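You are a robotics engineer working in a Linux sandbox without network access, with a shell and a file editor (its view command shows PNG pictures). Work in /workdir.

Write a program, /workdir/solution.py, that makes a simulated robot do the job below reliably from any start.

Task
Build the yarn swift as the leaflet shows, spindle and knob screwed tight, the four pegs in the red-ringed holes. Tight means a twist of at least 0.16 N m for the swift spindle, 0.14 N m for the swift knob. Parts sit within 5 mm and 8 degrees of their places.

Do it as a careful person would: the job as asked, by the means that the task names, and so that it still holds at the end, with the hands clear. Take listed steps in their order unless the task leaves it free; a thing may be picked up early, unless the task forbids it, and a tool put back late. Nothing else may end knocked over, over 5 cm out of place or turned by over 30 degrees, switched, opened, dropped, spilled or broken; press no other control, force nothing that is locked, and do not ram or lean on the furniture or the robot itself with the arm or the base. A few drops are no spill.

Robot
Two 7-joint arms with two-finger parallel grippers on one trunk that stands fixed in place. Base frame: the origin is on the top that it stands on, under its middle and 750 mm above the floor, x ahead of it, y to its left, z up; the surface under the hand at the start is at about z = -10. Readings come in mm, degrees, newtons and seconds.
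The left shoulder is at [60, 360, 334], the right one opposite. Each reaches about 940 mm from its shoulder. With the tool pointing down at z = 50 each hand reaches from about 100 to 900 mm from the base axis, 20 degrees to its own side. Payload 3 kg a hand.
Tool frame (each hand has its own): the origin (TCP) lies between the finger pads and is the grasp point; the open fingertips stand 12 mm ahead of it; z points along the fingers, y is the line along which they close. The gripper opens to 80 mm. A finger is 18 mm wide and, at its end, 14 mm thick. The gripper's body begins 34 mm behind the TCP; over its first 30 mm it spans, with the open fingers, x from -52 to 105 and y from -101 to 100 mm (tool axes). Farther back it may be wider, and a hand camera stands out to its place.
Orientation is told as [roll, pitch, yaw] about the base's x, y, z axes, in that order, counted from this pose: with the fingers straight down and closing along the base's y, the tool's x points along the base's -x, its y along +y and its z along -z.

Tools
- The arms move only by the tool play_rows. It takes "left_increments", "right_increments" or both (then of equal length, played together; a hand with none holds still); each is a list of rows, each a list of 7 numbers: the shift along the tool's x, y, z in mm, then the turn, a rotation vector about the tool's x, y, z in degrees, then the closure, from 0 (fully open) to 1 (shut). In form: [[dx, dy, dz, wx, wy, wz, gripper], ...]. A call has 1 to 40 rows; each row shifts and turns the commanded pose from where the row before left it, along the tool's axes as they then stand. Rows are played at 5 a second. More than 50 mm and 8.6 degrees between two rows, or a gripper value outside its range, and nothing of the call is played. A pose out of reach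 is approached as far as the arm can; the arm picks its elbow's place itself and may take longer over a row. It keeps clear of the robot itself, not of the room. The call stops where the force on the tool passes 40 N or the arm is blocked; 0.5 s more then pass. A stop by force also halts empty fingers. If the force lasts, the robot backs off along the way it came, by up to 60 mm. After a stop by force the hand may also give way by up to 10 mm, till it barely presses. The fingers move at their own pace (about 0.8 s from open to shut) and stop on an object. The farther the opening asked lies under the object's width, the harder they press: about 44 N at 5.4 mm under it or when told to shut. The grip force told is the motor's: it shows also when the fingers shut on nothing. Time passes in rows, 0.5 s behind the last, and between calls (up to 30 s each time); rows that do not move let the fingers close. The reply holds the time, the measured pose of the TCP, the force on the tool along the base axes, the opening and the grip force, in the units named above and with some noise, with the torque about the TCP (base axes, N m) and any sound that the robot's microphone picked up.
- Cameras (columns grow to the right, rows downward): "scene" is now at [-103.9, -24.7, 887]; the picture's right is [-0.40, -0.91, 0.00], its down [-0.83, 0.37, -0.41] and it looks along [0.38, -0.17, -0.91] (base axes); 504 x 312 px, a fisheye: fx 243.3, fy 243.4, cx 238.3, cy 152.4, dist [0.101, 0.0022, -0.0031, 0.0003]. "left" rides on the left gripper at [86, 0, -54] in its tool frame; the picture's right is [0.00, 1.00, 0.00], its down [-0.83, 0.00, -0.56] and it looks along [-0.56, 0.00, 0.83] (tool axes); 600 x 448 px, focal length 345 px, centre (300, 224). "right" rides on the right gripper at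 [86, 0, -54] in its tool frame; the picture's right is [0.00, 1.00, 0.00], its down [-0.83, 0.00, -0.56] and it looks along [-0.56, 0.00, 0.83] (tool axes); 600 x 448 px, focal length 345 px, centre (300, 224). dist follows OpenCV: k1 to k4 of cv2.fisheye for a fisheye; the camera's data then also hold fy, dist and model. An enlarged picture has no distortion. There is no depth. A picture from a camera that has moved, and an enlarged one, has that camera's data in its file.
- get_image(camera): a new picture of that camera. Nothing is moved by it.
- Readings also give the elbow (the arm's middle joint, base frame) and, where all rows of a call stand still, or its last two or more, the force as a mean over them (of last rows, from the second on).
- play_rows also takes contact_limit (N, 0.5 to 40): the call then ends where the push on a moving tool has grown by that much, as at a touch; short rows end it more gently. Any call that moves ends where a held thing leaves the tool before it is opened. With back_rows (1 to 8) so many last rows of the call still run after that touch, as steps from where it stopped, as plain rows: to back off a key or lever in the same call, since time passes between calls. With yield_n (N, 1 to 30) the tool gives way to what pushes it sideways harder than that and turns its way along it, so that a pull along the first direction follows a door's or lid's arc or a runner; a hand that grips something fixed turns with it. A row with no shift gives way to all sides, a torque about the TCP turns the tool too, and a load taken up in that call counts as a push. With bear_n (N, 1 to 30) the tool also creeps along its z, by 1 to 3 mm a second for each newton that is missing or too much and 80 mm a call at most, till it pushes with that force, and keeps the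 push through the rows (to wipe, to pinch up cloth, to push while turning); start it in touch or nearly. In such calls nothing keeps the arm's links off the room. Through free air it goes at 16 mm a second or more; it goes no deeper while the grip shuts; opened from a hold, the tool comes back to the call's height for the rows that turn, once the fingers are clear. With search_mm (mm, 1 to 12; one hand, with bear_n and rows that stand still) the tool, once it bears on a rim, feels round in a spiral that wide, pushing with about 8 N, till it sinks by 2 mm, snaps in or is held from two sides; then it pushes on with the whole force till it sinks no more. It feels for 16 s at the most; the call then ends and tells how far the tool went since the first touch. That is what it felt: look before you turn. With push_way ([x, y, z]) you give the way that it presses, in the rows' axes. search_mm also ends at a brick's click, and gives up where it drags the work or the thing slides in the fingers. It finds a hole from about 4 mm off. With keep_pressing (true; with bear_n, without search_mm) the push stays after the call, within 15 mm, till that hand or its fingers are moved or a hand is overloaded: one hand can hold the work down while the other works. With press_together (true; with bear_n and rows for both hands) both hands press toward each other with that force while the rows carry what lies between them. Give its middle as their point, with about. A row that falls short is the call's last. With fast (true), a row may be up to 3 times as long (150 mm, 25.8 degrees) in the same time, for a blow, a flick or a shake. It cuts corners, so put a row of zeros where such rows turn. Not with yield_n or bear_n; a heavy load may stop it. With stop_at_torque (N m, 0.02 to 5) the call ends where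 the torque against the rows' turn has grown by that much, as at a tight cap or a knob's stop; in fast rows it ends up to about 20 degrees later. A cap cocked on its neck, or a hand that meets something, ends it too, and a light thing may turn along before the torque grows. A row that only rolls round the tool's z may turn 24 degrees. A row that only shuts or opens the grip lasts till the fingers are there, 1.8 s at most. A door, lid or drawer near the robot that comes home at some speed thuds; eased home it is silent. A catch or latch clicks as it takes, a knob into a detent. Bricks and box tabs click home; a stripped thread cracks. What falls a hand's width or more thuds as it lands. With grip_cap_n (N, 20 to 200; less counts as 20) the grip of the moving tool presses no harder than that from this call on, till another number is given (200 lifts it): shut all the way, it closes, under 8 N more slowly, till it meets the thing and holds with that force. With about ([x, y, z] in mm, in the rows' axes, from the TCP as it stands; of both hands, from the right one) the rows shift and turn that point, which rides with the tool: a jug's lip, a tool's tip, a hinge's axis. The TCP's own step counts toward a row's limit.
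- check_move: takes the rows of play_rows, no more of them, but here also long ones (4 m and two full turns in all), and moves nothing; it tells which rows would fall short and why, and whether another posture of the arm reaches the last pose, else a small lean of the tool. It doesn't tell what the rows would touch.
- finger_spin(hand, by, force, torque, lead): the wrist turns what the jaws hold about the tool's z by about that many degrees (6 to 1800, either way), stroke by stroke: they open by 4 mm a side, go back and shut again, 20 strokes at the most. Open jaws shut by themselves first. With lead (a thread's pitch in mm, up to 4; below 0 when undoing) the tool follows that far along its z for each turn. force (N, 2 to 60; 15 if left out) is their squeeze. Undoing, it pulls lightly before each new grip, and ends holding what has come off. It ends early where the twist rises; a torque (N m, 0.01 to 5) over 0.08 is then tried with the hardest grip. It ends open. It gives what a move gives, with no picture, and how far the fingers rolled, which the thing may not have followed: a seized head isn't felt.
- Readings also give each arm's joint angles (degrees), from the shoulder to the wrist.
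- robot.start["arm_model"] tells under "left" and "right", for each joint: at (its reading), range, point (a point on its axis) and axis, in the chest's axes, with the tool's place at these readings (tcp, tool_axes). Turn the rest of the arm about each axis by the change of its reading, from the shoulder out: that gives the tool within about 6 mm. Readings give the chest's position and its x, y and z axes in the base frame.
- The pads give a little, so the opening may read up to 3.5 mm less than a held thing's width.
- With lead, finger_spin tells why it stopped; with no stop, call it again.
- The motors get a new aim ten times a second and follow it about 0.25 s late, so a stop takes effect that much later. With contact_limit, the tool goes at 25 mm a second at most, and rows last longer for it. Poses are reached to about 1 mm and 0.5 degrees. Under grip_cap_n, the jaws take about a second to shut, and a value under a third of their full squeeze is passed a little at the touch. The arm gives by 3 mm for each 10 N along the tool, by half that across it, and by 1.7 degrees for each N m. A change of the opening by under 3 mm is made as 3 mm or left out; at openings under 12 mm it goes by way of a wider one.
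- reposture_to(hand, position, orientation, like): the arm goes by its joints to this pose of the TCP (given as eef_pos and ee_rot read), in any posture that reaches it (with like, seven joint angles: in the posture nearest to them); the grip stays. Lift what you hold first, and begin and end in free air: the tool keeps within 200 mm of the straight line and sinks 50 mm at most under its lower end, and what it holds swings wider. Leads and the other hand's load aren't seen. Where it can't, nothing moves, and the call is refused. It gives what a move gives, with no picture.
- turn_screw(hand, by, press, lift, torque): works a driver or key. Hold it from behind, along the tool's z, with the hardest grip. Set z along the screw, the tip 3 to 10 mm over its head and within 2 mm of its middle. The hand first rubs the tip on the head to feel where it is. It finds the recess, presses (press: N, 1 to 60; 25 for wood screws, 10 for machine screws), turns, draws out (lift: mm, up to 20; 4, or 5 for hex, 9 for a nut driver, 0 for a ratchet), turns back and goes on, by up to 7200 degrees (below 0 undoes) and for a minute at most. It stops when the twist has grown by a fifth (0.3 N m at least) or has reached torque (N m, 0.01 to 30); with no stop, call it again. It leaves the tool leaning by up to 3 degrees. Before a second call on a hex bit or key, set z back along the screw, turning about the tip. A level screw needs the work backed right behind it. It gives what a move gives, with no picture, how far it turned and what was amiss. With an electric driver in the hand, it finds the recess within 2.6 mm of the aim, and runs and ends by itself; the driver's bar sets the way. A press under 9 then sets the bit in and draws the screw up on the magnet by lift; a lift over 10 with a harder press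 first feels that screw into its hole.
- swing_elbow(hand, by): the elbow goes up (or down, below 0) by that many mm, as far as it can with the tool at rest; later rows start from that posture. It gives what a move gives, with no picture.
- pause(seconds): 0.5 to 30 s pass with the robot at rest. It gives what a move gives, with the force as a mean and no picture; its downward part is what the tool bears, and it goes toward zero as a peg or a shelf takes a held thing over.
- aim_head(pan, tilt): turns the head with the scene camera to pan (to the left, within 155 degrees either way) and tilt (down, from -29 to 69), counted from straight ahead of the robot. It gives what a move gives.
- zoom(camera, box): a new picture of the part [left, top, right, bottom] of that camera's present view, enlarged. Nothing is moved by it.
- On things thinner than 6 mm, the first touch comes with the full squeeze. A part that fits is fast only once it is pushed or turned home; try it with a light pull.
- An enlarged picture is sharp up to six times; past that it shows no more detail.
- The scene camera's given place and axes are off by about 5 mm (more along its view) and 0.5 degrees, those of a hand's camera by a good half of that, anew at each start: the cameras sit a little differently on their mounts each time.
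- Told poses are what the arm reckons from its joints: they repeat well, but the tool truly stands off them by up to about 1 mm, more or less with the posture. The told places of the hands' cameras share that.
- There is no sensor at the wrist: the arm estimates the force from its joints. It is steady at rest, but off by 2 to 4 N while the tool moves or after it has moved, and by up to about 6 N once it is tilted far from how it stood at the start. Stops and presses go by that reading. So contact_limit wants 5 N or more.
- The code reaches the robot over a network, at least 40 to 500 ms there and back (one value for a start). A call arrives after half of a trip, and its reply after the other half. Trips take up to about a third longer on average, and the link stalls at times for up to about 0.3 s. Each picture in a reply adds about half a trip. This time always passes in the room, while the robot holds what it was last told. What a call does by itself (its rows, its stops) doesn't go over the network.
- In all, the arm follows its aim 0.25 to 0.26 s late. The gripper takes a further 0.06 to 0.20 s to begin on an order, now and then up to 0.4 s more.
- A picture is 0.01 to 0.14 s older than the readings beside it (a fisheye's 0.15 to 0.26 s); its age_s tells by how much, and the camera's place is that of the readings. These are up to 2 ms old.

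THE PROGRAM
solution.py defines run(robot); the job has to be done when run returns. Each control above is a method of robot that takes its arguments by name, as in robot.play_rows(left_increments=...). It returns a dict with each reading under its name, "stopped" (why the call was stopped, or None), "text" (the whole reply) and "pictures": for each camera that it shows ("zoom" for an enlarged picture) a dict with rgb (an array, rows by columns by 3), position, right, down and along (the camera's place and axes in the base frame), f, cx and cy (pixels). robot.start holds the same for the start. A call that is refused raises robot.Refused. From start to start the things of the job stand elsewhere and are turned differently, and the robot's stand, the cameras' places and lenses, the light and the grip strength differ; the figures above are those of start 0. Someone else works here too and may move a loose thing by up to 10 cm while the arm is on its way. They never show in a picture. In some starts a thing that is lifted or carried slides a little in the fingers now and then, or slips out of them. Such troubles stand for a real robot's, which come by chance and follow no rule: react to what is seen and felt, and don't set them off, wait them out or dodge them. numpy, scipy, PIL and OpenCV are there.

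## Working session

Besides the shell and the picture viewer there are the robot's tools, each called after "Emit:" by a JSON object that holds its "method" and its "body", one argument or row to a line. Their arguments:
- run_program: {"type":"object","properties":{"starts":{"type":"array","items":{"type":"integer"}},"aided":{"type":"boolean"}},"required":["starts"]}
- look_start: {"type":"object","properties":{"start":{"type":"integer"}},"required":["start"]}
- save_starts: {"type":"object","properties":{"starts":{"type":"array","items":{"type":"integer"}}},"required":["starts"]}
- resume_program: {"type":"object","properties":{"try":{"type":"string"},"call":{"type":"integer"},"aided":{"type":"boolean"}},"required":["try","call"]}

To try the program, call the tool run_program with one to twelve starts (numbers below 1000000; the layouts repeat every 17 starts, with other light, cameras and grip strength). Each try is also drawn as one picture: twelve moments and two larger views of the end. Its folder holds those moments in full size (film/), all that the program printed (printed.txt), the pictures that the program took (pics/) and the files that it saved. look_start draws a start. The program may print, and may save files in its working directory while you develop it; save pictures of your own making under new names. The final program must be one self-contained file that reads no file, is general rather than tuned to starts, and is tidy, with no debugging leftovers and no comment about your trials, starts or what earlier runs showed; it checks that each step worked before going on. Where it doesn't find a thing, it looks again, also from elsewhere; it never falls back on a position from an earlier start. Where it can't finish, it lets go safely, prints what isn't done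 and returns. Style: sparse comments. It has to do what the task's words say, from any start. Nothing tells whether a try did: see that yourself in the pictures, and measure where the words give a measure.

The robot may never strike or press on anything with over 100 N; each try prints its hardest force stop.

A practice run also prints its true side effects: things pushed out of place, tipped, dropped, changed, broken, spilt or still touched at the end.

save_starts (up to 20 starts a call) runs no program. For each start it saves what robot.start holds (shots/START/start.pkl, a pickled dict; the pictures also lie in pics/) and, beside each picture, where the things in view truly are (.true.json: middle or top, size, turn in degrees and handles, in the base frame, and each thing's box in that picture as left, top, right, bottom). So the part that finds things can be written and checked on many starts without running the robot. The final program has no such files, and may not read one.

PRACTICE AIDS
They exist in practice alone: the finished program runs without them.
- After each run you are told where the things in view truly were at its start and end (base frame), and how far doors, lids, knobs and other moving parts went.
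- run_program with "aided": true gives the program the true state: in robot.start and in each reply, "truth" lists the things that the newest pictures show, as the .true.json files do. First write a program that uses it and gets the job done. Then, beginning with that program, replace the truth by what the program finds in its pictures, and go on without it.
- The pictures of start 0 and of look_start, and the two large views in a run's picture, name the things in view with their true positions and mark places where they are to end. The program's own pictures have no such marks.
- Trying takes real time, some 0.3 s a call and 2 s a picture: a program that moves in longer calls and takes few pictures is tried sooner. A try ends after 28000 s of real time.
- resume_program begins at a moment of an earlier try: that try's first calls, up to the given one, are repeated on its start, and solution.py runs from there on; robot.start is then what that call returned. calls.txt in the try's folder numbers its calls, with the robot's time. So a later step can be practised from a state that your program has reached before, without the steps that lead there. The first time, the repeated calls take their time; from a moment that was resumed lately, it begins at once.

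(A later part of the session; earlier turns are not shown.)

```bash
cd /workdir && cat src/p3*.py
```

```text
# ---------------------------------------------------------------- seeing

class View:
    """One undistorted picture with its camera, and the solids that may hide things in it."""

    def __init__(self, picture, correction=np.eye(4), blockers=()):
        self.pose = correction @ frame(picture['position'], picture['along'], np.array(picture['right']))
        self.f, self.middle = picture['f'], np.array([picture['cx'], picture['cy']]) - .5
        mix = np.array([[.33, .33, .33], [.8, -.8, 0], [.3, .3, -.6]], np.float32)
        colours = picture['rgb'].astype(np.float32) @ mix.T
        self.colours = colours / (np.median(colours[..., 0]) / 2 + 55)
        self.size = np.array(colours.shape[1::-1])
        self.blockers, self.fields = list(blockers), {}

    @property
    def eye(self):
        return self.pose[:3, 3]

    def pixels(self, points, pose=None):
        p = carry(inv(self.pose if pose is None else pose), points)
        return self.middle + self.f * p[..., :2] / np.maximum(p[..., 2:], 1)

    def frames(self, points, margin=3):
        uv = self.pixels(points)
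        return ((uv > margin) & (uv < self.size - 1 - margin)).all(-1)

    def pixel_size(self, point):
        return max(dot(point - self.eye, self.pose[:3, 2]), 40) / self.f

    def normals(self, edges):
        along = self.pixels(edges[:, :3] + .1 * edges[:, 3:]) - self.pixels(edges[:, :3])
        return unit(along[:, ::-1] * [1, -1])

    def sample(self, pixels, sigma):
        """The blurred colours at an array of pixels."""
        flat = pixels.reshape(-1, 2)
        low = np.clip(flat.min(0) - 3 * sigma - 1, 0, self.size - 2).astype(int)
        high = np.clip(flat.max(0) + 3 * sigma + 2, low + 2, self.size).astype(int)
        patch = cv2.GaussianBlur(self.colours[low[1]:high[1], low[0]:high[0]], (0, 0), sigma)
        grid = np.float32(pixels - low).reshape(-1, *pixels.shape[-2:])
        return cv2.remap(patch, grid, None, cv2.INTER_LINEAR, borderMode=cv2.BORDER_REPLICATE).reshape(*pixels.shape[:-1], 3)

    def field(self, spread):
        """The direction of the edges round each pixel, as a vector of twice their angle."""
        spread = 2 ** (round(2 * np.log2(spread)) / 2)
        if spread not in self.fields:
            sigma, uu, vv, uv = max(.7, spread / 3), 0, 0, 0
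            for channel in cv2.split(self.colours):
                smooth = cv2.GaussianBlur(channel, (0, 0), sigma)
                du, dv = (cv2.Sobel(smooth, -1, *way, scale=sigma / 8) for way in ((1, 0), (0, 1)))
                uu, vv, uv = uu + du * du, vv + dv * dv, uv + du * dv
            field = np.dstack([uu - vv, 2 * uv]) / (uu + vv + .02 ** 2 + 3 * np.median(uu + vv))[..., None]
            self.fields = dict([*self.fields.items()][-2:])
            self.fields[spread] = cv2.GaussianBlur(field, (0, 0), spread)
        return self.fields[spread]

    def hides(self, points, solids):
        way, hidden = unit(self.eye - points), np.zeros(len(points), bool)
        far, t = .8 * norm(self.eye - points, axis=1), np.full(len(points), 1.5)
        for _ in range(24):
            room = solid_distance(points + way * np.minimum(t, far)[:, None], solids)
            hidden |= room < -.3
            t += np.maximum(room, 1.5 + .02 * t)
        return hidden

    def expected_edges(self, thing, solids, move=np.eye(4)):
        edges = thing.edges(self.eye, np.clip(7 * self.pixel_size(thing.spot), 1, 4), move)
        edges = edges[self.frames(edges[:, :3])]
        return edges[~self.hides(edges[:, :3], self.blockers + solids)] if len(edges) else edges

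    def colour(self, points):
        """Median brightness, redness and yellowness at those of the points that are in the picture."""
        points = points[self.frames(points)]
        return np.median(self.sample(self.pixels(points), 1), axis=0) if len(points) else np.zeros(3)

    def nearest_edges(self, edges, reach):
        """For each expected edge point: how far aside a real edge runs, and how clear that is."""
        step = max(1., reach / 6)
        offsets = np.arange(-int(reach / step) - 2, int(reach / step) + 3) * step
        normal = self.normals(edges)[:, None]
        spots = self.pixels(edges[:, :3])[:, None] + normal * offsets[:, None]
        along = 1.5 * step * normal[..., ::-1] * [1, -1]
        left, middle, right = self.sample(np.stack([spots - along, spots, spots + along]), .7 * step)
        strip = (left + middle + right) / 3
        slope = norm(strip[:, 2:] - strip[:, :-2], axis=-1) / 2
        before, peak, after = slope[:, :-2], slope[:, 1:-1], slope[:, 2:]
        sharp = (peak >= before) & (peak > after) & (peak > norm(right - left, axis=-1)[:, 2:-2] / 2)
        aside = offsets[2:-2] + step * (after - before) / np.maximum(2 * (2 * peak - before - after), 1e-6)
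        best = np.arange(len(edges)), (sharp * np.sqrt(peak) * np.exp(-(offsets[2:-2] / reach) ** 2)).argmax(1)
        clear = (sharp * peak ** 2 / (peak ** 2 + .018 ** 2))[best]
        return np.where(clear > 0, aside[best], 0), clear


def ring_and_wood(view, holes, scale):
    """The colours just round some holes and a little farther out."""
    return [view.colour(np.vstack([hole + circle(radius * scale, 0, 3)[:, :3] for hole in holes])) for radius in (8.2, 13)]


def redness(view, hole, scale):
    ring, wood = ring_and_wood(view, [hole], scale)
    return (ring[1] - ring[2]) / (ring[0] + .2) - (wood[1] - wood[2]) / (wood[0] + .2)


def paleness(view, bar):
    ring, wood = ring_and_wood(view, [bar.at(x, 0, Bar.THICK) for x in (-Bar.RINGED, Bar.RINGED)], bar.scale)
    return (wood[0] + .05) / (ring[0] + .05)


def nudge(pivot, x):
    """A small move (shift, rotation vector and perhaps growth) given in the frame `pivot`."""
    return pivot @ shift(x[:3]) @ spin(x[3:6]) @ np.diag([1 + sum(x[6:])] * 3 + [1]) @ inv(pivot)


def solve(observe, spread, reach):
    """Finds the numbers x, expected at 0 +- spread, that lay the model's edges on the pictures' edges.

    observe(x) lists (view, edges, project), where project(x) gives those edges' pixels.
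    Returns x and the share of the expected edges that was seen.
    """
    spread = np.array(spread, float)
    free, x = np.flatnonzero(spread), np.zeros(len(spread))
    for window in reach * np.array([1, .7, .45, .25, .1, 0]):
        terms = []
        for view, edges, project in observe(x):
            if len(edges) < 6:
                continue
            size = view.pixel_size(edges[:, :3].mean(0))
            pixels = max(window / size, 2.5, .6 / size)
            aside, clear = view.nearest_edges(edges, pixels)
            normal, here = view.normals(edges), project(x)
            J = np.stack([dot(project(x + .001 * np.eye(len(x))[i]) - here, normal) / .001 for i in free], 1)
            terms.append(np.column_stack([aside, clear, np.full(len(edges), pixels / 3.5),
                                          np.full(len(edges), min(1, 40 / len(edges))), J]))
        if not terms:
            return x, 0.
        terms = np.vstack(terms)
        (aside, clear, noise, share), J = terms.T[:4], terms[:, 4:]
        miss = aside / 2
        for _ in range(5):
            weight = share * clear / (noise ** 2 + miss ** 2)
            step = np.linalg.solve((J.T * weight) @ J + np.diag(spread[free] ** -2),
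                                   (J.T * weight) @ aside - x[free] / spread[free] ** 2)
            miss = aside - J @ step
        x[free] += step
    return x, float((clear * np.exp(-(miss / noise / 1.6) ** 2)).sum() / (len(miss) + 6))


def fit(view, things, spread, reach, pivot=None, solids=()):
    """The move that lays the things on their picture, and its score.

    spread is the doubt in their shift and turn about `pivot`; solids may hide them.
    """
    pivot = shift(things[0].middle) if pivot is None else pivot

    def observe(x):
        move = nudge(pivot, x)
        edges = np.vstack([view.expected_edges(thing, [*solids] + place_solids(
            move, [solid for other in things if other is not thing for solid in other.solids()]), move) for thing in things])
        yield view, edges, lambda y: view.pixels(carry(nudge(pivot, y) @ inv(move), edges[:, :3]))

    x, score = solve(observe, spread, reach)
    return nudge(pivot, x), score


def search(view, thing, turns, spots, slack, count, axis=Z):
    """The most promising moves of a thing, from the origin to one of the spots and by one of the turns."""
    best, which = np.full(len(spots), -1.), np.zeros(len(spots))
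    tiles = np.unique(np.floor(spots[:, :2] / (.2 * view.eye[2] + 15 * slack)), axis=0, return_inverse=True)[1].ravel()
    for members in (np.flatnonzero(tiles == i) for i in np.unique(tiles)):
        middle = spots[members].mean(0)
        moves = np.float32((spots[members] - middle) @ view.pose[:3, :3])
        field = view.field(slack / view.pixel_size(middle + thing.spot))
        for turn in turns:
            edges = thing.edges(view.eye, 2.5 * slack, shift(middle) @ spin(axis, turn))
            edges = edges[::max(1, len(edges) // 50)]
            if not len(edges):
                continue
            p = np.float32(carry(inv(view.pose), edges[:, :3]))
            zoom = np.float32(view.f) / np.maximum(p[:, 2] + moves[:, 2:], 1)
            u, v = ((p[:, i] + moves[:, i:i + 1]) * zoom + np.float32(view.middle[i]) for i in (0, 1))
            nu, nv = view.normals(edges).T
            wanted = np.float32(np.stack([nu * nu - nv * nv, 2 * nu * nv], 1)).ravel()
            score = cv2.remap(field, u, v, cv2.INTER_LINEAR).reshape(len(members), -1) @ wanted / len(edges)
            better = score > best[members]
            best[members[better]], which[members[better]] = score[better], turn
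    found = []
    while len(found) < count and len(best) and best.max() > .03:
        i = best.argmax()
        found.append(shift(spots[i]) @ spin(axis, which[i]))
        best[norm(spots - spots[i], axis=1) < 5 * slack] = -1
    return found
```

```bash
cd /workdir && cat src/p4*.py src/p5*.py
```

```text
# ---------------------------------------------------------------- the robot's body

SIDES = {'left': 1, 'right': -1}
LOWEST = np.array([-164, -99, -164, 6, -164, -33, -209.])
HIGHEST = np.array([164, 99, 164, 174, 164, 179, 119.])
STROKE = {1: (100., -190.), -1: (-190., 100.)}
REST = np.array([50., -45, 0, 95, 0, 130, -45])
UPPER_ARM, ELBOW, FOREARM, WRIST, HAND = 316., 82.5, 384., 88., 207.
FIXTURES = [drum(55, -20, 75), brick((-30, -32, 75), (80, 32, 135)), drum(70, 800, 1000, x=-135),
            (spin(Y, -12.5) @ shift(0, 0, 460), np.array([0, 0, 460]), 38)]
for _y in (-360, 360):
    FIXTURES += [brick((-100, _y - 95, -20), (150, _y + 95, 5)), drum(64, 0, 390, 60, _y),
                 brick((-25, _y - 5, 0), (60, _y + 5, 130), 70)]
KEEP_OUT = [brick((-25, y, 0), (60, y, 160), 102) for y in (-360, 360)]
# A ball is a middle, a radius and the room wanted round it.
HAND_BALLS = np.array(
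    [(0, y, z, 21, 25) for y in range(-81, 82, 27) for z in (-55, -78)]
    + [(-34, 0, -66, 21, 25), (48, 0, -66, 22, 25), (87, 0, -58, 27, 25)]
    + [(0, y, -125, 30, 25) for y in (-55, 55)] + [(0, 0, z, 48, 30) for z in (-130, -175, -225)], float)
LINK_BALLS = 10
ROLLING_BALLS = np.array([(87 * np.cos(a), 87 * np.sin(a), -62, 29, 35) for a in np.radians(range(0, 360, 24))])


def finger_balls(gap):
    return np.array([(0, side * (gap / 2 + out), z, r, 10) for side in (-1, 1)
                     for out, z, r in ((7, 4, 8.5), (9, -10, 10.5), (13, -25, 13))])


def finger_solids(gap):
    return [brick((-x, side * (gap / 2 + out) - out, low), (x, side * (gap / 2 + out) + out, high))
            for side in (-1, 1) for x, out, low, high in ((9.5, 7.7, -6, 12.7), (10, 10, -18, -6), (11, 14, -45, -18))]


def pad_edges(gap):
    """The edges of the dark finger pads that the hand's camera sees, in the tool's frame."""
    lines = [((8.8, 2, 9.6), (8.8, 8, 9.6)), ((8.8, 9.36, -4), (8.8, 9.36, 8)), ((8.8, 2, -5.46), (8.8, 6, -5.46)),
             ((7, 8.17, -5.46), (-7, 8.17, -5.46)), ((-8.7, 1.5, -5.46), (-8.7, 6.5, -5.46))]
    return np.vstack([stroke(*(np.add(line, (0, gap / 2, 0)) * (1, side, 1)), .6) for line in lines for side in (-1, 1)])


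def place_balls(T, balls):
    middles = carry(T, balls[:, :3])
    return np.concatenate([middles, np.broadcast_to(balls[:, 3:], middles.shape[:-1] + (2,))], -1)


def ball_solids(balls):
    return [drum(r, z - .8 * r, z + .8 * r, x, y) for x, y, z, r, _ in balls]


def ball_distance(balls, others):
    """Room between each ball's middle and the nearest of the other balls."""
    return (norm(balls[..., :, None, :3] - others[..., None, :, :3], axis=-1) - others[..., None, :, 3]).min(-1)


def outward(point):
    """The level direction away from the nearer shoulder."""
    return unit(np.array([point[0] - 60, point[1] - np.copysign(360, point[1]), 0]))


def turned(v, axis, angle):
    a = np.radians(angle)[:, None]
    return v * np.cos(a) + np.cross(axis, v) * np.sin(a) + axis * dot(axis, v)[:, None] * (1 - np.cos(a))


def signed_angle(a, b, axis):
    return np.degrees(np.arctan2(dot(np.cross(a, b), axis), dot(a, b)))


class Linkage:
    """Kinematics of one arm, for many postures at once."""

    def __init__(self, side):
        self.shoulder = np.array([60., 360. * side, 334.])
        self.sense = np.array([-side, 1] * 3 + [-side], float)

    def chain(self, q):
        """A point on each joint's axis, the axes, and the tool's pose."""
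        q = np.atleast_2d(q) * self.sense
        axes = [np.tile(Y, (len(q), 1)), np.tile(Z, (len(q), 1))]
        for angle in q.T:
            axes.append(turned(axes[-2], axes[-1], angle))
        _, a1, a2, a3, a4, a5, a6, z, y = axes
        shoulder = self.shoulder + 0 * a1
        elbow = shoulder + UPPER_ARM * a3 + ELBOW * np.cross(a4, a3)
        wrist = elbow + FOREARM * a5 - ELBOW * np.cross(a4, a5)
        flange = wrist - WRIST * np.cross(a6, z)
        tool = np.tile(np.eye(4), (len(q), 1, 1))
        tool[:, :3] = np.stack([np.cross(y, z), y, z, flange + HAND * z], -1)
        return (np.stack([shoulder] * 3 + [elbow, wrist, wrist, flange], 1),
                np.stack([a1, a2, a3, a4, a5, a6, z], 1), tool)

    def balls(self, q):
        """Balls that cover the links, the shoulder's two first, and the tool's pose."""
        points, axes, tool = self.chain(q)
        joint, along, offset, radius = np.array([
            (0, 1, -65, 60), (0, 1, 65, 60), (0, 2, 220, 62), (3, 3, -45, 62), (3, 3, 45, 62),
            (4, 4, -290, 62), (4, 4, -210, 62), (4, 4, -130, 62), (4, 5, -50, 55), (4, 5, 50, 55)]).T
        middle = points[:, joint] + axes[:, along] * offset[:, None]
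        return np.dstack([middle, radius + 0 * middle[..., 0], 40 + 0 * middle[..., 0]]), tool

    def postures(self, T, step=2.):
        """All postures that put the tool at T, stepping through the last joint."""
        q7 = np.tile(np.arange(LOWEST[6], HIGHEST[6], step) * self.sense[6], 2)
        branch = np.repeat([1, -1], len(q7) // 2)
        x, y, z, p = T[:3].T
        cos, sin = np.cos(np.radians(q7))[:, None], np.sin(np.radians(q7))[:, None]
        x6, a6 = cos * x - sin * y, sin * x + cos * y
        span = p - HAND * z + WRIST * x6 - self.shoulder
        a, b = UPPER_ARM * FOREARM - ELBOW ** 2, (UPPER_ARM + FOREARM) * ELBOW
        with np.errstate(invalid='ignore'):
            stretch = (dot(span, span) - UPPER_ARM ** 2 - FOREARM ** 2) / 2 - ELBOW ** 2
            q4 = np.arctan2(b, a) + np.arccos(stretch / np.hypot(a, b))
            cos, sin = np.cos(q4)[:, None], np.sin(q4)[:, None]
            ahead = UPPER_ARM * cos + ELBOW * sin + FOREARM
            q6 = np.arctan2(-dot(span, x6), span @ z) + branch * np.arccos(
                ahead[:, 0] / np.hypot(dot(span, x6), span @ z))
        a5 = np.cos(q6)[:, None] * z - np.sin(q6)[:, None] * x6
        across = (span - ahead * a5) / (ELBOW * cos - UPPER_ARM * sin - ELBOW)
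        a4, a3 = np.cross(a5, across), cos * a5 - sin * across
        found = []
        for way in (1, -1):
            q1 = np.arctan2(way * a3[:, 1], way * a3[:, 0])
            a2 = np.stack([-np.sin(q1), np.cos(q1), 0 * q1], 1)
            found.append(np.stack([
                np.degrees(q1), way * np.degrees(np.arccos(np.clip(a3[:, 2], -1, 1))),
                signed_angle(a2, a4, a3), np.degrees(q4), signed_angle(a4, a6, a5),
                (np.degrees(q6) + 90) % 360 - 90, q7], 1))
        q = np.vstack(found) * self.sense
        return q[((q > LOWEST) & (q < HIGHEST)).all(1)]

    def follow(self, q, T):
        """The postures after a short move of the tool to T, and by how much they miss it."""
        for _ in range(3):
            points, axes, tool = self.chain(q)
            miss = np.hstack([(T[:3, 3] - tool[:, :3, 3]) / 300, np.radians(rotvec(T @ inv(tool)))])
            J = np.dstack([np.cross(axes, tool[:, None, :3, 3] - points) / 300, axes])
            step = J @ np.linalg.solve(np.swapaxes(J, 1, 2) @ J + 1e-4 * np.eye(6), miss[..., None])
            q = q + np.degrees(step[..., 0]) * self.sense
        return q, norm(miss, axis=1) * 300


def strain(q):
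    """How awkward a posture is: elbow swung aside, or joints near their ends."""
    room = np.minimum(q - LOWEST, HIGHEST - q) - [6, 6, 6, 3, 6, 6, 6]
    cost = abs(q) @ [.02, 0, .15, 0, .1, 0, 0] + 12 * (np.clip(1 - room / [25, 15, 25, 8, 25, 20, 25], 0, 1) ** 2).sum(-1)
    return cost + .15 * np.maximum(abs(q[..., 0]) - 100, 0) + np.where(room.min(-1) < 0, np.inf, 0)


# ---------------------------------------------------------------- one arm

def shortest_way(postures, passable):
    """Indices that lead from the first posture to the second, or None; legs are only checked when needed."""
    length, checked = norm((postures[:, None] - postures) * [1, 1, 1, 1, .6, .6, .3], axis=-1) + 15, set()
    while True:
        before = dijkstra(length, indices=0, return_predecessors=True)[1]
        if before[1] < 0:
            return None
        way = [1]
        while way[0]:
            way.insert(0, before[way[0]])
        legs = set(zip(way, way[1:])) - checked
        if not legs:
            return way
        checked |= legs
        for i, j in legs:
            if not passable(postures[i], postures[j]):
                length[i, j] = length[j, i] = np.inf


class Arm:
    def __init__(self, cell, name):
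        self.cell, self.name, self.side = cell, name, SIDES[name]
        self.linkage = Linkage(self.side)
        self.closure = float(np.clip(1 - self.gap / 80, 0, 1))
        self.load, self.hold, self.grip = None, None, None
        self.trail, self.barred, self.last_route = [], [], []
        picture = cell.robot.start['pictures'][name]
        self.lens = {key: picture[key] for key in ('f', 'cx', 'cy')}
        self.size = np.array(picture['rgb'].shape[1::-1])
        self.mount = inv(self.tool) @ frame(picture['position'], picture['along'], np.array(picture['right']))
        self.mount_error = np.eye(4)

    def reading(self, key):
        return np.array(self.cell.readings[f'{self.name}_{key}'], float)

    @property
    def other(self):
        return next(arm for arm in self.cell.arms if arm is not self)

    @property
    def joints(self):
        return self.reading('joint angles')

    @property
    def gap(self):
        return float(self.reading('finger_gap'))

    @property
    def tool(self):
        turn = Rotation.from_euler('xyz', self.reading('ee_rot'), degrees=True)
        return shift(self.reading('eef_pos')) @ spin(turn.as_rotvec(degrees=True)) @ DOWN

    @property
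    def gripping(self):
        return self.closure == 1 and self.gap > 4

    def tool_balls(self):
        load = [place_balls(self.hold, self.load.balls())] if self.load else []
        return np.vstack([HAND_BALLS, finger_balls(self.gap), *load])

    def body(self, q=None):
        links, tool = self.linkage.balls(self.joints if q is None else q)
        return np.vstack([links[0], place_balls(tool[0], self.tool_balls())])

    # planning

    def crowding(self, q, carried, solids, other):
        """For each posture and ball: 0 with all the room it wants, 1 at a touch."""
        links, tool = self.linkage.balls(q)
        balls = np.hstack([links[:, 2:], place_balls(tool, carried)])
        room = np.minimum(solid_distance(balls[..., :3], solids), ball_distance(balls, other) - 10)
        first, last = links.shape[1] - 2, links.shape[1] - 2 + len(HAND_BALLS)
        room[:, first:] = np.minimum(room[:, first:], ball_distance(balls[:, first:], links[:, :3]))
        room[:, :last] = np.minimum(room[:, :last], balls[:, :last, 2] - self.cell.table)
        return np.maximum(1 - (room - balls[..., 3]) / balls[..., 4], 0)

    def reach(self, path, gap, solids, limit=np.inf, other=None, rolling=False):
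        """The cost of running the tool through the poses of `path`, and the posture to begin in."""
        carried, solids = np.vstack([HAND_BALLS, finger_balls(gap)] + [ROLLING_BALLS] * rolling), solids + KEEP_OUT
        poses = [path[-1]] + [T for a, b in zip(path[::-1], path[-2::-1]) for T in between(a, b, 40, 20)[1:]]
        balls = place_balls(np.array(poses), carried)
        if (solid_distance(balls[..., :3], solids) - balls[..., 3] < .1 * balls[..., 4]).any():
            return np.inf, None
        q = self.linkage.postures(path[-1])
        q = q[np.argsort(strain(q))]
        q = q[np.unique(np.round(q[:, [0, 2]] / 25), axis=0, return_index=True)[1]] if len(q) else q
        q = q[np.argsort(strain(q))][:8]
        q = q[strain(q) < limit]
        if not len(q):
            return np.inf, None
        track, cost = [q], strain(q)
        for T in poses[1:]:
            q, miss = self.linkage.follow(q, T)
            swing = abs(q - track[-1]).max(1)
            cost = np.maximum(cost, strain(q) + np.where((miss < .5) & (swing < 30), 0, np.inf))
            track.append(q)
        other = self.other.body(REST) if other is None else other
        crowding = self.crowding(np.vstack(track), carried, solids, other).reshape(len(track), len(q), -1).max(0)
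        cost = cost + 10 * (crowding ** 2).sum(1) + np.where(crowding.max(1) < .9, 0, np.inf)
        return cost.min() + 40 * sum(near(T, old, 60, 20) for T in path for old in self.barred), q[cost.argmin()]

    def route(self, goal, floor, avoid):
        """Postures that lead to `goal` through free air."""
        carried, solids, other = self.tool_balls(), self.cell.solids() + KEEP_OUT, self.other.body()
        nodes = [self.joints, goal]
        for q, slant in itertools.product(nodes[:2], (0, 1)):
            T = self.linkage.chain(q)[2][0]
            for distance in (40, 80, 120, 160, 200, 240):
                q = self.linkage.follow(np.atleast_2d(q), shift(distance * unit(Z + slant * outward(T[:3, 3]))) @ T)[0][0]
                nodes.append(q)
        for q1, (q2, q4), share in itertools.product(range(-30, 91, 30), ((-35, 138), (-10, 118), (-25, 110)), (0, .5, 1)):
            nodes.append([q1, q2, 0, q4, 0, 180 - q2 - q4, goal[6] + share * (self.joints[6] - goal[6])])

        def tightness(track):
            balls = place_balls(self.linkage.chain(track)[2], carried)
            depth = floor - (balls[..., 2] - balls[..., 3]).min(1)
            return np.column_stack([self.crowding(track, carried, solids, other), depth / 60])

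        def passable(a, b):
            track = np.linspace(a, b, 2 + int(abs(a - b).max() / 3))
            return all(abs(track - q).max(1).min() > 4 for q in avoid) and (tightness(track) <= allowed).all()

        nodes, dice = np.array([*nodes, *self.last_route]), np.random.default_rng(0)
        allowed = np.maximum(tightness(nodes[:2]).max(0) + .05, .3)
        for scatter in (12, 25, 50, 0):
            usable = np.isfinite(strain(nodes)) & (tightness(nodes) <= allowed).all(1)
            nodes = nodes[usable | (np.arange(len(nodes)) < 2)]
            way = shortest_way(nodes, passable)
            if way:
                return nodes[way]
            nodes = np.vstack([nodes, *(nodes[:2, None] + dice.normal(0, scatter, (2, 60, 7)))])
        raise Setback(f'no free way for the {self.name} arm')

    # moving

    def travel(self, goal):
        """Goes to a posture, above all that stands on the table."""
        self.retreat()
        self.barred.append(self.linkage.chain(goal)[2][0])
        avoid = []
        while len(avoid) < 3:
            way = self.route(goal, self.cell.floor, avoid)
            try:
                for a, b in zip(way, way[1:]):
                    steps = np.linspace(a, b, 2 + int(abs(a - b)[:6].max() / 45))
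                    for last, q in zip(steps, steps[1:]):
                        T = self.linkage.chain(q)[2][0]
                        angles = Rotation.from_matrix((T @ DOWN)[:3, :3]).as_euler('xyz', degrees=True)
                        reply = self.cell.call('reposture_to', hand=self.name, position=T[:3, 3].tolist(),
                                               orientation=angles.tolist(), like=q.tolist())
                        if reply['stopped']:
                            raise Setback(f'the {self.name} arm was stopped: {reply["stopped"]}')
                self.barred.pop()
                self.last_route = way
                self.play([[0] * 6])
                return
            except self.cell.robot.Refused:
                avoid.append((last + q) / 2)
        raise Setback(f'the {self.name} arm found no way')

    @property
    def parked(self):
        return abs(self.joints - REST).max() < 6

    def park(self):
        if not self.parked:
            self.travel(REST)

    def visit(self, goal):
        self.other.park()
        self.travel(goal)

    def play(self, rows, **options):
        """Plays rows of shift and turn at the present closure; tells why they stopped, if they did."""
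        rows = [[*map(float, row), self.closure] for row in rows]
        for first in range(0, len(rows), 40):
            reply = self.cell.call('play_rows', **{f'{self.name}_increments': rows[first:first + 40]}, **options)
            if reply['stopped']:
                return reply['stopped']
        return None

    def move(self, goal, step=30., **options):
        """Moves the tool in a straight line."""
        return self.trace(between(self.tool, goal, step, 7), **options)

    def trace(self, poses, **options):
        steps = [inv(a) @ b for a, b in zip(poses, poses[1:])]
        return self.play([[*T[:3, 3], *rotvec(T)] for T in steps] + [[0] * 6], **options)

    def go(self, goal, touch=10., exact=False):
        """Moves through air that should be free, and makes sure of arriving."""
        for _ in range(3):
            if near(self.tool, goal, *((.2, .15) if exact else (1.5, 1))):
                return
            start = self.tool
            if self.move(goal, contact_limit=touch):
                self.move(shift(unit(start[:3, 3] - goal[:3, 3]) * 10) @ self.tool)
                break
        if not near(self.tool, goal, 2, 1.5):
            self.barred.append(goal)
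            raise Setback(f'the {self.name} hand did not get through')

    def lower(self, goal, force):
        """Moves slowly down to a pose, or till something keeps on bearing the tool; tells how far short it stays."""
        short = np.inf
        while True:
            stopped = self.move(goal, 1.5, contact_limit=force)
            before, short = short, self.tool[2, 3] - goal[2, 3]
            if not stopped or short < 1.5 or short > before - .7:
                return min(short, before)

    def rise(self, height):
        self.move(shift(0, 0, height) @ self.tool)

    def retreat(self):
        """Goes back through the points that were marked on the way in."""
        while self.trail:
            self.move(shift(self.trail.pop() - self.tool[:3, 3]) @ self.tool, 15)

    def roll(self, angle, sink=0., **options):
        """Turns the tool clockwise about its own axis."""
        count = 1 + int(abs(angle) / 22)
        return self.play([[0, 0, sink / count, 0, 0, angle / count]] * count, **options)

    def wind(self, reading):
        self.roll(self.side * (self.joints[6] - reading))

    @property
    def roll_left(self):
        return self.side * (self.joints[6] - STROKE[self.side][1])

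    def turn_about(self, point, angle, sink=0.):
        """Turns the tool clockwise about the upright line through a point."""
        self.trace([shift(point - t * sink * Z) @ spin(Z, -t * angle) @ shift(-point) @ self.tool
                    for t in np.linspace(0, 1, 2 + int(abs(angle) / 8))])

    def open(self, gap):
        self.closure = float(np.clip(1 - gap / 80, 0, 1))
        self.play([[0] * 6] * 2)

    def shut(self, cap=200.):
        self.closure = 1.
        self.play([[0] * 6] * 3, grip_cap_n=cap)

    # looking

    def faces(self, point):
        p = carry(inv(self.tool @ self.mount), point)
        return (abs(p[:2]) < .9 * p[2] * self.size / 2 / self.lens['f']).all()

    def look(self, points=None, margin=15.):
        """A picture from the hand's camera, enlarged on the given points."""
        tool = self.tool
        box = np.array([[0, 0], self.size])
        if points is not None:
            p = carry(inv(tool @ self.mount), np.atleast_2d(points))
            depth = np.maximum(p[:, 2:], 30)
            uv = [self.lens['cx'], self.lens['cy']] + self.lens['f'] * (p[:, :2] + margin * np.array([[[-1]], [[1]]])) / depth
            low, high = np.clip(uv.min((0, 1)), 0, self.size), np.clip(uv.max((0, 1)), 0, self.size)
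            half = self.size / 2 * max(((high - low) / self.size).max(), .22)
            middle = np.clip((low + high) / 2, half, self.size - half)
            box = np.array([middle - half, middle + half])
        picture = self.cell.call('zoom', camera=self.name, box=np.round(box).astype(int).ravel().tolist())['pictures']['zoom']
        links = np.vstack([self.body()[:5], self.other.body()[:LINK_BALLS + len(HAND_BALLS)]])
        fingers = [solid for arm in self.cell.arms for solid in place_solids(arm.tool, finger_solids(arm.gap))]
        return View(picture, tool @ self.mount_error @ inv(tool), FIXTURES + fingers + ball_solids(links))


def adjust_mount(foot, sights, lens, gap):
    """Fits the foot and the error of a hand camera's mount to pictures of the foot and, last, of the finger pads.

    The unknowns: the foot's move (7), the mount's error (6) and the arm's drift at the far height (2).
    """
    def observe(x, start, chosen):
        for tool, view, far in chosen:
            def move(y):
                y = y + start
                subject = tool if far is None else shift(*(far * y[13:]), 0) @ nudge(foot.pose, y[:7])
                return inv(nudge(tool @ shift(lens), y[7:13])) @ subject
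            edges = carry_edges(move(x), pad_edges(gap)) if far is None else view.expected_edges(foot, [], move(x))
            yield view, edges, lambda y: view.pixels(carry(move(y) @ inv(move(x)), edges[:, :3]))

    def improve(start, chosen, spread, reach):
        x, score = solve(lambda x: observe(x, start, chosen), spread, reach)
        return start + x, score

    x, spread = np.zeros(15), [15, 15, 8, 0, 0, 0, .03, 3, 3, 3, .25, .25, .25, .5, .5]
    for reach in (20, 8, 4):
        x, _ = improve(x, sights[:-1], spread, reach)
    both = np.concatenate([sights[0][0][:3, 2], np.eye(15)[9, 3:]])
    x, _ = max((improve(x + depth * both, sights[-1:], [0] * 7 + [1] * 3 + [0] * 5, 2) for depth in range(-12, 13, 2)),
               key=lambda option: option[1])
    for reach in (3, 1.5):
        x, score = improve(x, sights, spread, reach)
    return foot.moved(nudge(foot.pose, x[:7]), score), nudge(shift(lens), x[7:13])
```

```bash
cd /workdir && cat src/p6*.py
```

```text
# ---------------------------------------------------------------- the robot and what it knows

AREA = np.array([(-100., -740.), (720., 740.)])
WALLS = [brick((790, -2000, -500), (900, 2000, 2000)), brick((-500, -900, -500), (900, -800, 2000))]
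LIKELY, SURE = .36, .42


class Cell:
    def __init__(self, robot):
        self.robot, self.readings = robot, robot.start
        self.things, self.built, self.stands, self.mirages = [], [], [], []
        self.lost, self.ground = set(), [(60, -360), (60, 360)]
        self.table, self.scale, self.floor = -5., 1., 300.
        self.head_error = np.eye(4)
        self.arms = [Arm(self, name) for name in SIDES]

    def call(self, name, **arguments):
        reply = getattr(self.robot, name)(**arguments)
        if 'left_eef_pos' in reply:
            self.readings = reply
            for arm in self.arms:
                if arm.load:
                    arm.load.pose = arm.tool @ arm.hold
        return reply

    def seen_solids(self, skip=()):
        return FIXTURES + [solid for thing in self.things if thing not in skip for solid in thing.solids()]

    def solids(self, skip=()):
        return self.seen_solids([*skip] + [arm.load for arm in self.arms]) + self.stands + WALLS

    def park(self):
        for arm in sorted(self.arms, key=lambda arm: -arm.side * arm.tool[1, 3]):
            arm.park()

    def overview(self):
        """The table from the head, put together from enlarged pictures."""
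        self.park()
        self.call('aim_head', pan=0, tilt=68)
        whole = self.call('get_image', camera='scene')['pictures']['scene']
        size, middle = np.array(whole['rgb'].shape[1::-1]), np.array([whole['cx'], whole['cy']])
        boxes = [(-.9, -.7, .9, .45)] + [(u - .28, v - .19, u + .28, v + .19) for u in (-.5, .5, 0) for v in (.2, -.15)]
        picture = dict(whole, f=850., cx=850., cy=650., rgb=np.zeros((1050, 1700, 3), np.uint8))
        for box in boxes:
            box = np.clip(middle + whole['f'] * np.reshape(box, (2, 2)), 0, size)
            part = self.call('zoom', camera='scene', box=np.round(box).astype(int).ravel().tolist())['pictures']['zoom']
            k = picture['f'] / part['f']
            warp = np.array([[k, 0, picture['cx'] - .5 - k * (part['cx'] - .5)], [0, k, picture['cy'] - .5 - k * (part['cy'] - .5)]])
            cv2.warpAffine(part['rgb'], warp, (1700, 1050), picture['rgb'], cv2.INTER_LINEAR, cv2.BORDER_TRANSPARENT)
        return View(picture, self.head_error, [solid for arm in self.arms for solid in ball_solids(arm.body())])

    def peer(self, point, distance, slants=(25, 12, 40)):
        """Aims a hand's camera at a point; returns that arm, or None where neither can."""
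        best, solids = (np.inf, None, None), self.solids()
        around = [solid for solid in solids if solid_distance(point, [solid]) > 0]
        for slant, turn, arm in itertools.product(slants, range(0, 360, 45), self.arms):
            extra = .3 * abs(slant - slants[0]) + 3 * arm.parked
            camera = shift(point) @ spin(Z, turn) @ DOWN @ spin(Y, -slant) @ shift(0, 0, -distance) @ spin(Z, 90)
            if extra < best[0] and solid_distance(np.linspace(point, camera[:3, 3], 40)[4:], around).min() > 12:
                cost, q = arm.reach([camera @ inv(arm.mount)], arm.gap, solids, best[0] - extra)
                if cost + extra < best[0]:
                    best = cost + extra, arm, q
        _, arm, q = best
        if arm:
            arm.visit(q)
        return arm

    def outlooks(self):
        """Pictures of the whole table: from the head, then piece by piece from the hands."""
        yield self.overview()
        for x, y in ((250, -520), (250, 520), (450, -220), (450, 220), (170, 0), (0, -560), (0, 560)):
            arm = self.peer(np.array([x, y, self.table + 50]), 420)
            if arm:
                arm.open(80)
                yield arm.look()

    def refine(self, view, thing, solids, reach):
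        """A copy of a loose thing, moved to where it fits the picture best."""
        tip = 6 if thing.kind == 'knob' and lean(thing.pose) > 45 else 1 if thing.kind in ('peg', 'leaflet') else .1
        growth = 0 if self.built else .05
        pivot = shift(*thing.middle[:2], self.table if growth else thing.spot[2])
        return thing.moved(*fit(view, [thing], [reach * 2, reach * 2, .4, tip, tip, 4, growth], reach, pivot, solids))

    def candidates(self, view, kind, rest, solids, area=AREA, count=10):
        """The likeliest places of a kind of thing that rests in a given way, the best first."""
        form, T, step, slack = rest
        coarse, spots = (np.mgrid[area[0, 0]:area[1, 0]:pitch, area[0, 1]:area[1, 1]:pitch, :1].reshape(3, -1).T
                         + self.table * Z for pitch in (20, 1.3 * slack))
        seen = coarse + 12 * Z
        seen = view.frames(seen, -20) & ~view.hides(seen + unit(view.eye - seen) * 15, view.blockers + solids)
        spots = spots[cKDTree(coarse[seen]).query(spots, distance_upper_bound=25)[0] < 25]
        thing = Thing(kind, form, scaled(T, self.scale), self.scale)
        if not len(spots):
            return []
        if thing.is_bar and lean(T) < 45:
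            rings = [T[:3, 3] for T in search(view, Thing('ring', 'ring', np.eye(4), self.scale), [0], spots, 2., 40)]
            rings.sort(key=lambda ring: -redness(view, ring + 22 * self.scale * Z, self.scale))
            moves = [T for ring in rings[:count // 2]
                     for T in search(view, thing, np.arange(0, 360, step), ring[None], slack, 1)]
        else:
            moves = search(view, thing, np.arange(0, 360, step), spots, slack, count)
        sizes = (.95, 1, 1.05) if not self.built else (1,)
        found = [self.refine(view, thing.moved(move * [size, size, size, 1]), solids, 2 * slack)
                 for move in moves for size in sizes]
        for guess in found:
            edges = guess.edges(view.eye, 6)[:, :3]
            shown = view.frames(edges) & ~view.hides(edges, view.blockers + solids)
            free = solid_distance(guess.middle, solids) > 3 and (solid_distance(edges, solids) < -3).sum() < .1 * len(edges)
            guess.score *= free and shown.mean() ** .4
        return sorted((guess for guess in found if guess.score > LIKELY), key=lambda guess: -guess.score)

    def track(self, arm, thing):
        """Brings a loose thing's pose up to date with the hand's camera; returns the picture if it was seen."""
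        solids, guess = self.seen_solids([thing]), thing
        for again in (False, True):
            if again:
                area = thing.middle[:2] + [[-270], [270]]
                guesses = self.guesses(arm.look(thing.middle, 190), thing.kind, RESTS[thing.kind], solids, area, 6)
                if not guesses:
                    break
                guess = guesses[0]
            view = arm.look(guess.spine, 45)
            found = self.refine(view, guess, solids, 7)
            if found.score > SURE:
                thing.form, thing.pose, thing.score = found.form, found.pose, found.score
                return view
        return None

    def guesses(self, view, kind, rests, solids, area=AREA, count=10):
        found = [(guess.score + .1 * (rest is RESTS[kind][0]), guess)
                 for rest in rests for guess in self.candidates(view, kind, rest, solids, area, count)]
        return [guess for _, guess in sorted(found, key=lambda entry: -entry[0])]

    def discover(self, view, kind, rests):
        """A thing of this kind that the picture suggests and a close look bears out, and the arm that looked."""
        tried = 0
        for guess in self.guesses(view, kind, rests, self.seen_solids()):
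            if tried < 2 and not any(old.form == guess.form and norm(old.middle - guess.middle) < 30 for old in self.mirages):
                tried += 1
                self.mirages.append(guess)
                arm = self.peer(guess.middle, 300)
                close = arm and self.track(arm, guess)
                if close:
                    guess.paleness = paleness(close, guess)
                    return self.mirages.pop(), arm
        return None, None

    def survey(self, kinds):
        """Looks for those of the listed things whose places are not known."""
        views, fresh = [], self.outlooks()

        def pictures():
            yield from list(views)
            for view in fresh:
                views.append(view)
                yield view

        for count, kind in enumerate(kinds, 1):
            if len(self.every(kind)) != kinds[:count].count(kind) - 1:
                continue
            rounds = [RESTS[kind]] if kind in self.lost else [RESTS[kind][:1], RESTS[kind]]
            for view, rests in ((view, rests) for rests in rounds for view in pictures()):
                thing, arm = self.discover(view, kind, rests)
                if thing:
                    self.things.append(thing)
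                    self.ground += [*thing.spine[:, :2]]
                    if kind in kinds[count:]:
                        views.insert(0, arm.look())
                    break

    def leave_stand(self, thing):
        self.stands += place_solids(thing.pose, STANDS.get(thing.form, []), thing.scale)
        thing.form = thing.kind

    def forget(self, thing):
        self.leave_stand(thing)
        self.things.remove(thing)
        self.lost.add(thing.kind)
        self.mirages = []

    def every(self, kind):
        return [thing for thing in self.things if thing.kind == kind]

    def orient(self):
        """Finds the leaflet and the foot; the foot tells the kit's size, the table's height and the cameras' errors."""
        self.things, self.head_error, sighted = [], np.eye(4), {}
        for view in self.outlooks():
            for kind in [kind for kind in ('leaflet', 'foot') if kind not in sighted]:
                for guess in self.candidates(view, kind, RESTS[kind][0], self.seen_solids())[:1]:
                    if guess.score > SURE:
                        self.things.append(guess)
                        sighted[kind] = view.eye
            if len(sighted) == 2:
                break
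        if 'foot' not in sighted:
            raise Setback('the foot was not found')
        foot, eye = self.every('foot')[0], sighted['foot']
        measures = [measure for measure in (self.calibrate(arm, foot) for arm in self.arms) if measure]
        if not measures:
            raise Setback('the foot is out of reach')
        self.table, self.scale = np.mean([(measure.spot[2], measure.scale) for measure in measures], axis=0)
        seen = eye + (foot.spot - eye) * self.scale / foot.scale
        foot.pose, foot.scale = shift(*measures[-1].spot[:2], self.table), self.scale
        if eye[2] > 750:
            self.head_error = shift(foot.spot - seen)
        self.built, self.floor = [foot], self.table + 140

    def calibrate(self, arm, foot):
        """Measures the foot and how the hand's camera really sits, from two heights and four rolls of the wrist."""
        top = foot.at(0, 0, 70)
        options = []
        for slant, turn, roll in itertools.product((0, 12, 24, -15, -30), (0, -40, 40), (0, 180)):
            aim = shift(top) @ spin(Z, heading(top - arm.linkage.shoulder) + turn) @ spin(Y, slant) @ spin(Z, roll) @ DOWN
            cost, q = arm.reach([aim @ shift(0, 0, -230), aim @ shift(0, 0, -80)], 24, self.solids(), rolling=True)
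            options.append((cost + .2 * abs(slant), q))
        cost, q = min(options, key=lambda option: option[0])
        if cost == np.inf:
            return None
        arm.mount_error = np.eye(4)
        arm.open(24)
        arm.visit(np.append(q[:6], 90))
        foot, sights = self.refine(arm.look(foot.middle, 130), foot, [], 24), []
        if foot.score < SURE:
            raise Setback('the foot is not where it was seen')
        for far, reading in ((1, 90), (1, -90), (0, -180), (0, 0)):
            arm.wind(reading)
            if len(sights) == 2:
                arm.go(arm.tool @ shift(0, 0, 150), 15)
            arm.play([[0] * 6])
            sights.append((arm.tool, arm.look(foot.middle, 105), far))
        sights.append((arm.tool, arm.look(carry(arm.tool, pad_edges(arm.gap)[:, :3]), 12), None))
        foot, arm.mount_error = adjust_mount(foot, sights, arm.mount[:3, 3], arm.gap)
        if foot.score < SURE:
            raise Setback(f'the {arm.name} camera could not be set true')
        return foot
```

```bash
cd /workdir && cat src/p7*.py
```

```text
# ---------------------------------------------------------------- taking and carrying

# Where the jaws may take a part: offset along its x, height, width between the pads, tilts of the hand.
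GRIPS = {
    'spindle': [(0, 101, 12, (0,)), (0, 42, 36, (-90, -75, -105, -120)), (0, 30, 36, (105, 120))],
    'washer': [(0, 9, 56, (0, 12, -12))],
    'dark arm': [(36, 15, 30, (0,)), (46, 15, 30, (0, 15, -15, -30))],
    'pale arm': [(36, 15, 30, (0,)), (46, 15, 30, (0, 15, -15, -30))],
    'knob': [(0, 26, 32, (0, 15, -15, 30))],
    'peg': [(0, 89, 13, (0, 15, -15, 30, -30, 45, -45))],
}
# How far over its seat a held part leaves that seat in the camera's sight.
SIGHT = {'spindle': 55, 'washer': 80, 'dark arm': 60, 'pale arm': 60, 'knob': 32, 'peg': 42}
SCREWED = ('spindle', 'knob')
DETOUR, GRIP_CAP = 120., 38.
Grip = namedtuple('Grip', 'pose width opening cost')
Option = namedtuple('Option', 'cost arm grip pose path posture', defaults=[np.inf] + [None] * 5)


def grips(thing):
    s = thing.scale
    return [Grip(shift(x * s, 0, height * s) @ DOWN @ spin(Y, tilt), width * s, min(width * s + 22, 80),
                 4 * rank + .5 * abs((tilt + 45) % 90 - 45))
            for rank, (x, height, width, tilts) in enumerate(GRIPS[thing.kind]) for tilt in tilts]


def alike(thing, pose):
    """The poses in which a part looks as it does in this one."""
    return [pose @ spin(Z, angle) for angle in range(0, 360, 180 if thing.is_bar else 30)]


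def facing(thing, pose, model):
    """The turn about its own z that leaves a part's pose as good as it is and makes it face as the model does."""
    angle = heading((inv(pose) @ model)[:3, 0])
    return spin(Z, 180 * round(angle / 180) if thing.is_bar else angle)


def cheapest(options):
    return min(options, key=lambda option: option[0], default=Option())


def paths(point, low, high):
    """Ways down to a point, as offsets from it, with their costs: straight, or slanting in under a shoulder."""
    out = outward(point)
    return [([high * Z, low * Z], 0), ([.6 * high * out + .75 * high * Z, low * Z], 8),
            ([.8 * high * out + (low + 15) * Z, low * Z], 16)]


class Handling(Cell):
    def approach(self, arm, grip, thing, poses, ways, solids):
        """The best way for an arm to come down on a part in one of the poses."""
        best = Option()
        for (path, extra), pose in itertools.product(ways, poses):
            tool, extra = pose @ grip.pose, extra + grip.cost
            if extra >= best.cost or abs(tool[2, 1]) > .15 or lean(tool @ DOWN) > 50:
                continue
            balls = place_balls(pose, thing.balls())
            if (solid_distance(balls[:, :3] + np.linspace(*path, 6)[:, None], solids) > balls[:, 3]).all():
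                poses = [shift(offset) @ tool for offset in path] + [tool]
                cost, q = arm.reach(poses, grip.opening, solids, best.cost - extra)
                best = cheapest([best, Option(cost + extra, arm, grip, pose, path, q)])
        return best

    def delivery(self, arm, grip, thing, seat):
        """The best way for an arm that has this grip on a part to bring it to its seat."""
        solids, extra = self.solids([thing] + self.every('spindle')), 0
        if thing.kind in SCREWED:
            axial = grips(thing)[0]
            extra = min(arm.reach([pose @ axial.pose], axial.opening, solids, rolling=True)[0] for pose in alike(thing, seat)[::4])
            if extra == np.inf or lean(grip.pose @ DOWN) > 35:
                return Option()
        ways = paths(seat[:3, 3], SIGHT[thing.kind], 100)
        option = self.approach(arm, grip, thing, alike(thing, seat), ways, solids)
        return option._replace(cost=option.cost + 2 * extra)

    def pickup(self, thing, seat):
        """The best way to take a part, if possible such that the same hand can fit it."""
        best, top = Option(), max(thing.edges(thing.spot + 1e3 * Z, 4)[:, 2])
        for grip, arm in itertools.product(grips(thing), self.arms):
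            if 2 * grip.cost < best.cost:
                ways = paths(thing.spot, max(top - (thing.pose @ grip.pose)[2, 3], 6) + 21, 170)
                option = self.approach(arm, grip, thing, alike(thing, thing.pose), ways, self.solids([thing]))
                if option.cost < best.cost:
                    onward = self.delivery(arm, grip, thing, seat).cost
                    if onward > DETOUR:
                        onward = DETOUR + min(self.delivery(arm.other, grips(thing)[0], thing, seat).cost, DETOUR)
                    best = cheapest([best, option._replace(cost=option.cost + onward)])
        return best

    def close_on(self, arm, thing, grip):
        arm.shut(GRIP_CAP)
        if not -4 < arm.gap - grip.width < 2.5:
            arm.open(grip.opening)
            raise Setback(f'the jaws missed the {thing.kind}')
        arm.load, arm.hold, arm.grip = thing, inv(grip.pose), grip

    def release(self, arm):
        arm.load = None
        arm.open(arm.grip.opening)

    def take(self, thing, option):
        _, arm, grip, thing.pose, path, posture = option

        def grasp():
            tool = thing.pose @ grip.pose
            return shift(0, 0, max(self.table + .7 + abs(tool[2, :3]) @ [9, 0, 12] - tool[2, 3], 0)) @ tool

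        arm.open(grip.opening)
        arm.visit(posture)
        for offset in path:
            arm.go(shift(offset) @ grasp())
            if arm.faces(thing.middle) and not self.track(arm, thing):
                self.forget(thing)
                raise Setback(f'the {thing.kind} is gone')
            if not near(thing.pose, option.pose, 10, 8):
                raise Setback(f'the {thing.kind} has moved')
            arm.trail.append(grasp()[:3, 3] + offset)
        arm.go(shift(path[-1]) @ grasp(), exact=True)
        arm.go(grasp(), 8, exact=True)
        self.close_on(arm, thing, grip)
        arm.hold = inv(grasp()) @ thing.pose
        self.leave_stand(thing)
        arm.retreat()

    def inspect(self, arm, viewer=None):
        """Sees how the part now sits between an arm's fingers; tells whether that is about as expected."""
        thing, tool, expected = arm.load, arm.tool, arm.hold
        if not arm.gripping:
            raise Setback(f'the {thing.kind} slipped out')
        thing.pose = tool @ expected
        spread = [2, 2, 2, 1, 2, 1] if viewer else [2, .3, 2, .5, 2, .5]

        def refit(view, start):
            move, score = fit(view, [thing.moved(start)], spread, 3, start @ tool)
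            return thing.moved(move @ start, score)

        found = refit((viewer or arm).look(thing.spine, 32), np.eye(4))
        if found.score < .65:
            view = (viewer or arm).look(thing.spine, 70)
            spots = carry(tool, np.mgrid[-15:16:1.5, :1, -15:19:1.5].reshape(3, -1).T)
            slid = max((refit(view, move @ shift(-tool[:3, 3])) for turns in np.arange(-62, 63, 2).reshape(7, -1)
                        for move in search(view, thing.moved(shift(-tool[:3, 3])), turns, spots, 1.2, 2, tool[:3, 1])),
                       key=lambda guess: guess.score)
            if slid.score > found.score + .06 and not near(slid.pose, found.pose, 1.5, 1.5):
                found = refit((viewer or arm).look(slid.spine, 32), slid.pose @ inv(thing.pose))
        if found.score < .3:
            raise Setback(f'the {thing.kind} is not seen in the hand')
        thing.pose, thing.score, arm.hold = found.pose, found.score, inv(tool) @ found.pose
        return near(inv(arm.hold), inv(expected), 8, 6)

    def hand_over(self, giver):
        """Passes a part to the other hand, which takes it by its top; tells whether there was room for that."""
        thing, taker, grip = giver.load, giver.other, grips(giver.load)[0]
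        solids, back, best = self.solids(), shift(0, 0, -80), (np.inf, None, None)
        spots = [(380, 0, 330), (330, 0, 420), (420, 80, 420)]
        for tilt, spot, turn in itertools.product((45, 20, 85), spots, range(0, 360, 90)):
            tool = shift(spot) @ spin(X, -tilt * giver.side) @ spin(Z, turn) @ DOWN
            _, toward, up = (tool @ giver.hold)[:3, 2]
            if up < -.2 or toward * taker.side < .2 or best[0] < 15:
                continue
            cost, q = giver.reach([tool @ back, tool], giver.grip.opening, solids)
            if cost < best[0]:
                q = giver.linkage.follow(q[None], tool)[0][0]
                body = giver.body(q)[:-len(thing.balls())]
                for pose in alike(thing, tool @ giver.hold):
                    more, posture = taker.reach([pose @ grip.pose @ back, pose @ grip.pose], grip.opening, solids, other=body)
                    best = cheapest([best, (cost + more, q, posture)])
        if best[0] == np.inf:
            return False
        giver.visit(best[1])
        taker.open(grip.opening)
        taker.travel(best[2])
        for distance in (45, 0):
            if not self.inspect(giver, taker):
                raise Setback(f'the {thing.kind} slid in the fingers')
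            taker.trail.append(taker.tool[:3, 3])
            thing.pose = thing.pose @ facing(thing, thing.pose, taker.tool @ inv(grip.pose))
            taker.go(thing.pose @ grip.pose @ shift(0, 0, -distance), 12, exact=True)
        self.close_on(taker, thing, grip)
        self.release(giver)
        giver.move(giver.tool @ back)
        taker.trail = []
        giver.park()
        return True

    def set_down(self, arm, seat):
        """Lays the held part on the table, where it can be taken anew with a grip that suits its seat."""
        thing, solids, foot = arm.load, self.solids(), self.built[0]
        grip = arm.grip._replace(pose=inv(arm.hold))
        rests = [scaled(T, self.scale) for form, T, _, _ in RESTS[thing.kind] if form == thing.kind]
        rests = [shift(0, 0, T[2, 3]) @ spin(Z, turn) @ spin(rotvec(T)) for T in rests
                 for turn in range(0, 360, 45 if thing.is_bar or lean(T) > 45 else 360)]
        spots = np.mgrid[160:561:40, -480:481:40, :1].reshape(3, -1).T + self.table * Z
        spots = spots[Delaunay(self.ground).find_simplex(spots[:, :2]) >= 0]
        away = norm(spots - foot.spot, axis=1)
        room = np.minimum(solid_distance(spots + 20 * Z, solids), away - 190)
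        options = []
        for spot in spots[np.argsort(.1 * away - np.minimum(room, 100))]:
            poses = [shift(spot) @ T for T in rests]
            poses = [pose for T in poses if solid_distance(carry(T, thing.balls()[:, :3]), solids).min() > 45
                     for pose in alike(thing, T)]
            option = self.approach(arm, grip, thing, poses, paths(spot, 40, 170)[:1], solids)
            if option.arm:
                thing.pose = option.pose
                options.append(option._replace(cost=option.cost + min(self.pickup(thing, seat).cost, 500)))
            if len(options) == 5:
                break
        option = cheapest(options)
        if not option.arm:
            raise Setback(f'no room to set the {thing.kind} down')
        arm.visit(option.posture)
        for offset in option.path:
            arm.go(shift(offset) @ option.pose @ grip.pose)
            arm.trail.append(arm.tool[:3, 3])
        arm.lower(shift(0, 0, -.5) @ option.pose @ grip.pose, 6)
        self.release(arm)
        thing.pose = option.pose
        arm.retreat()
```

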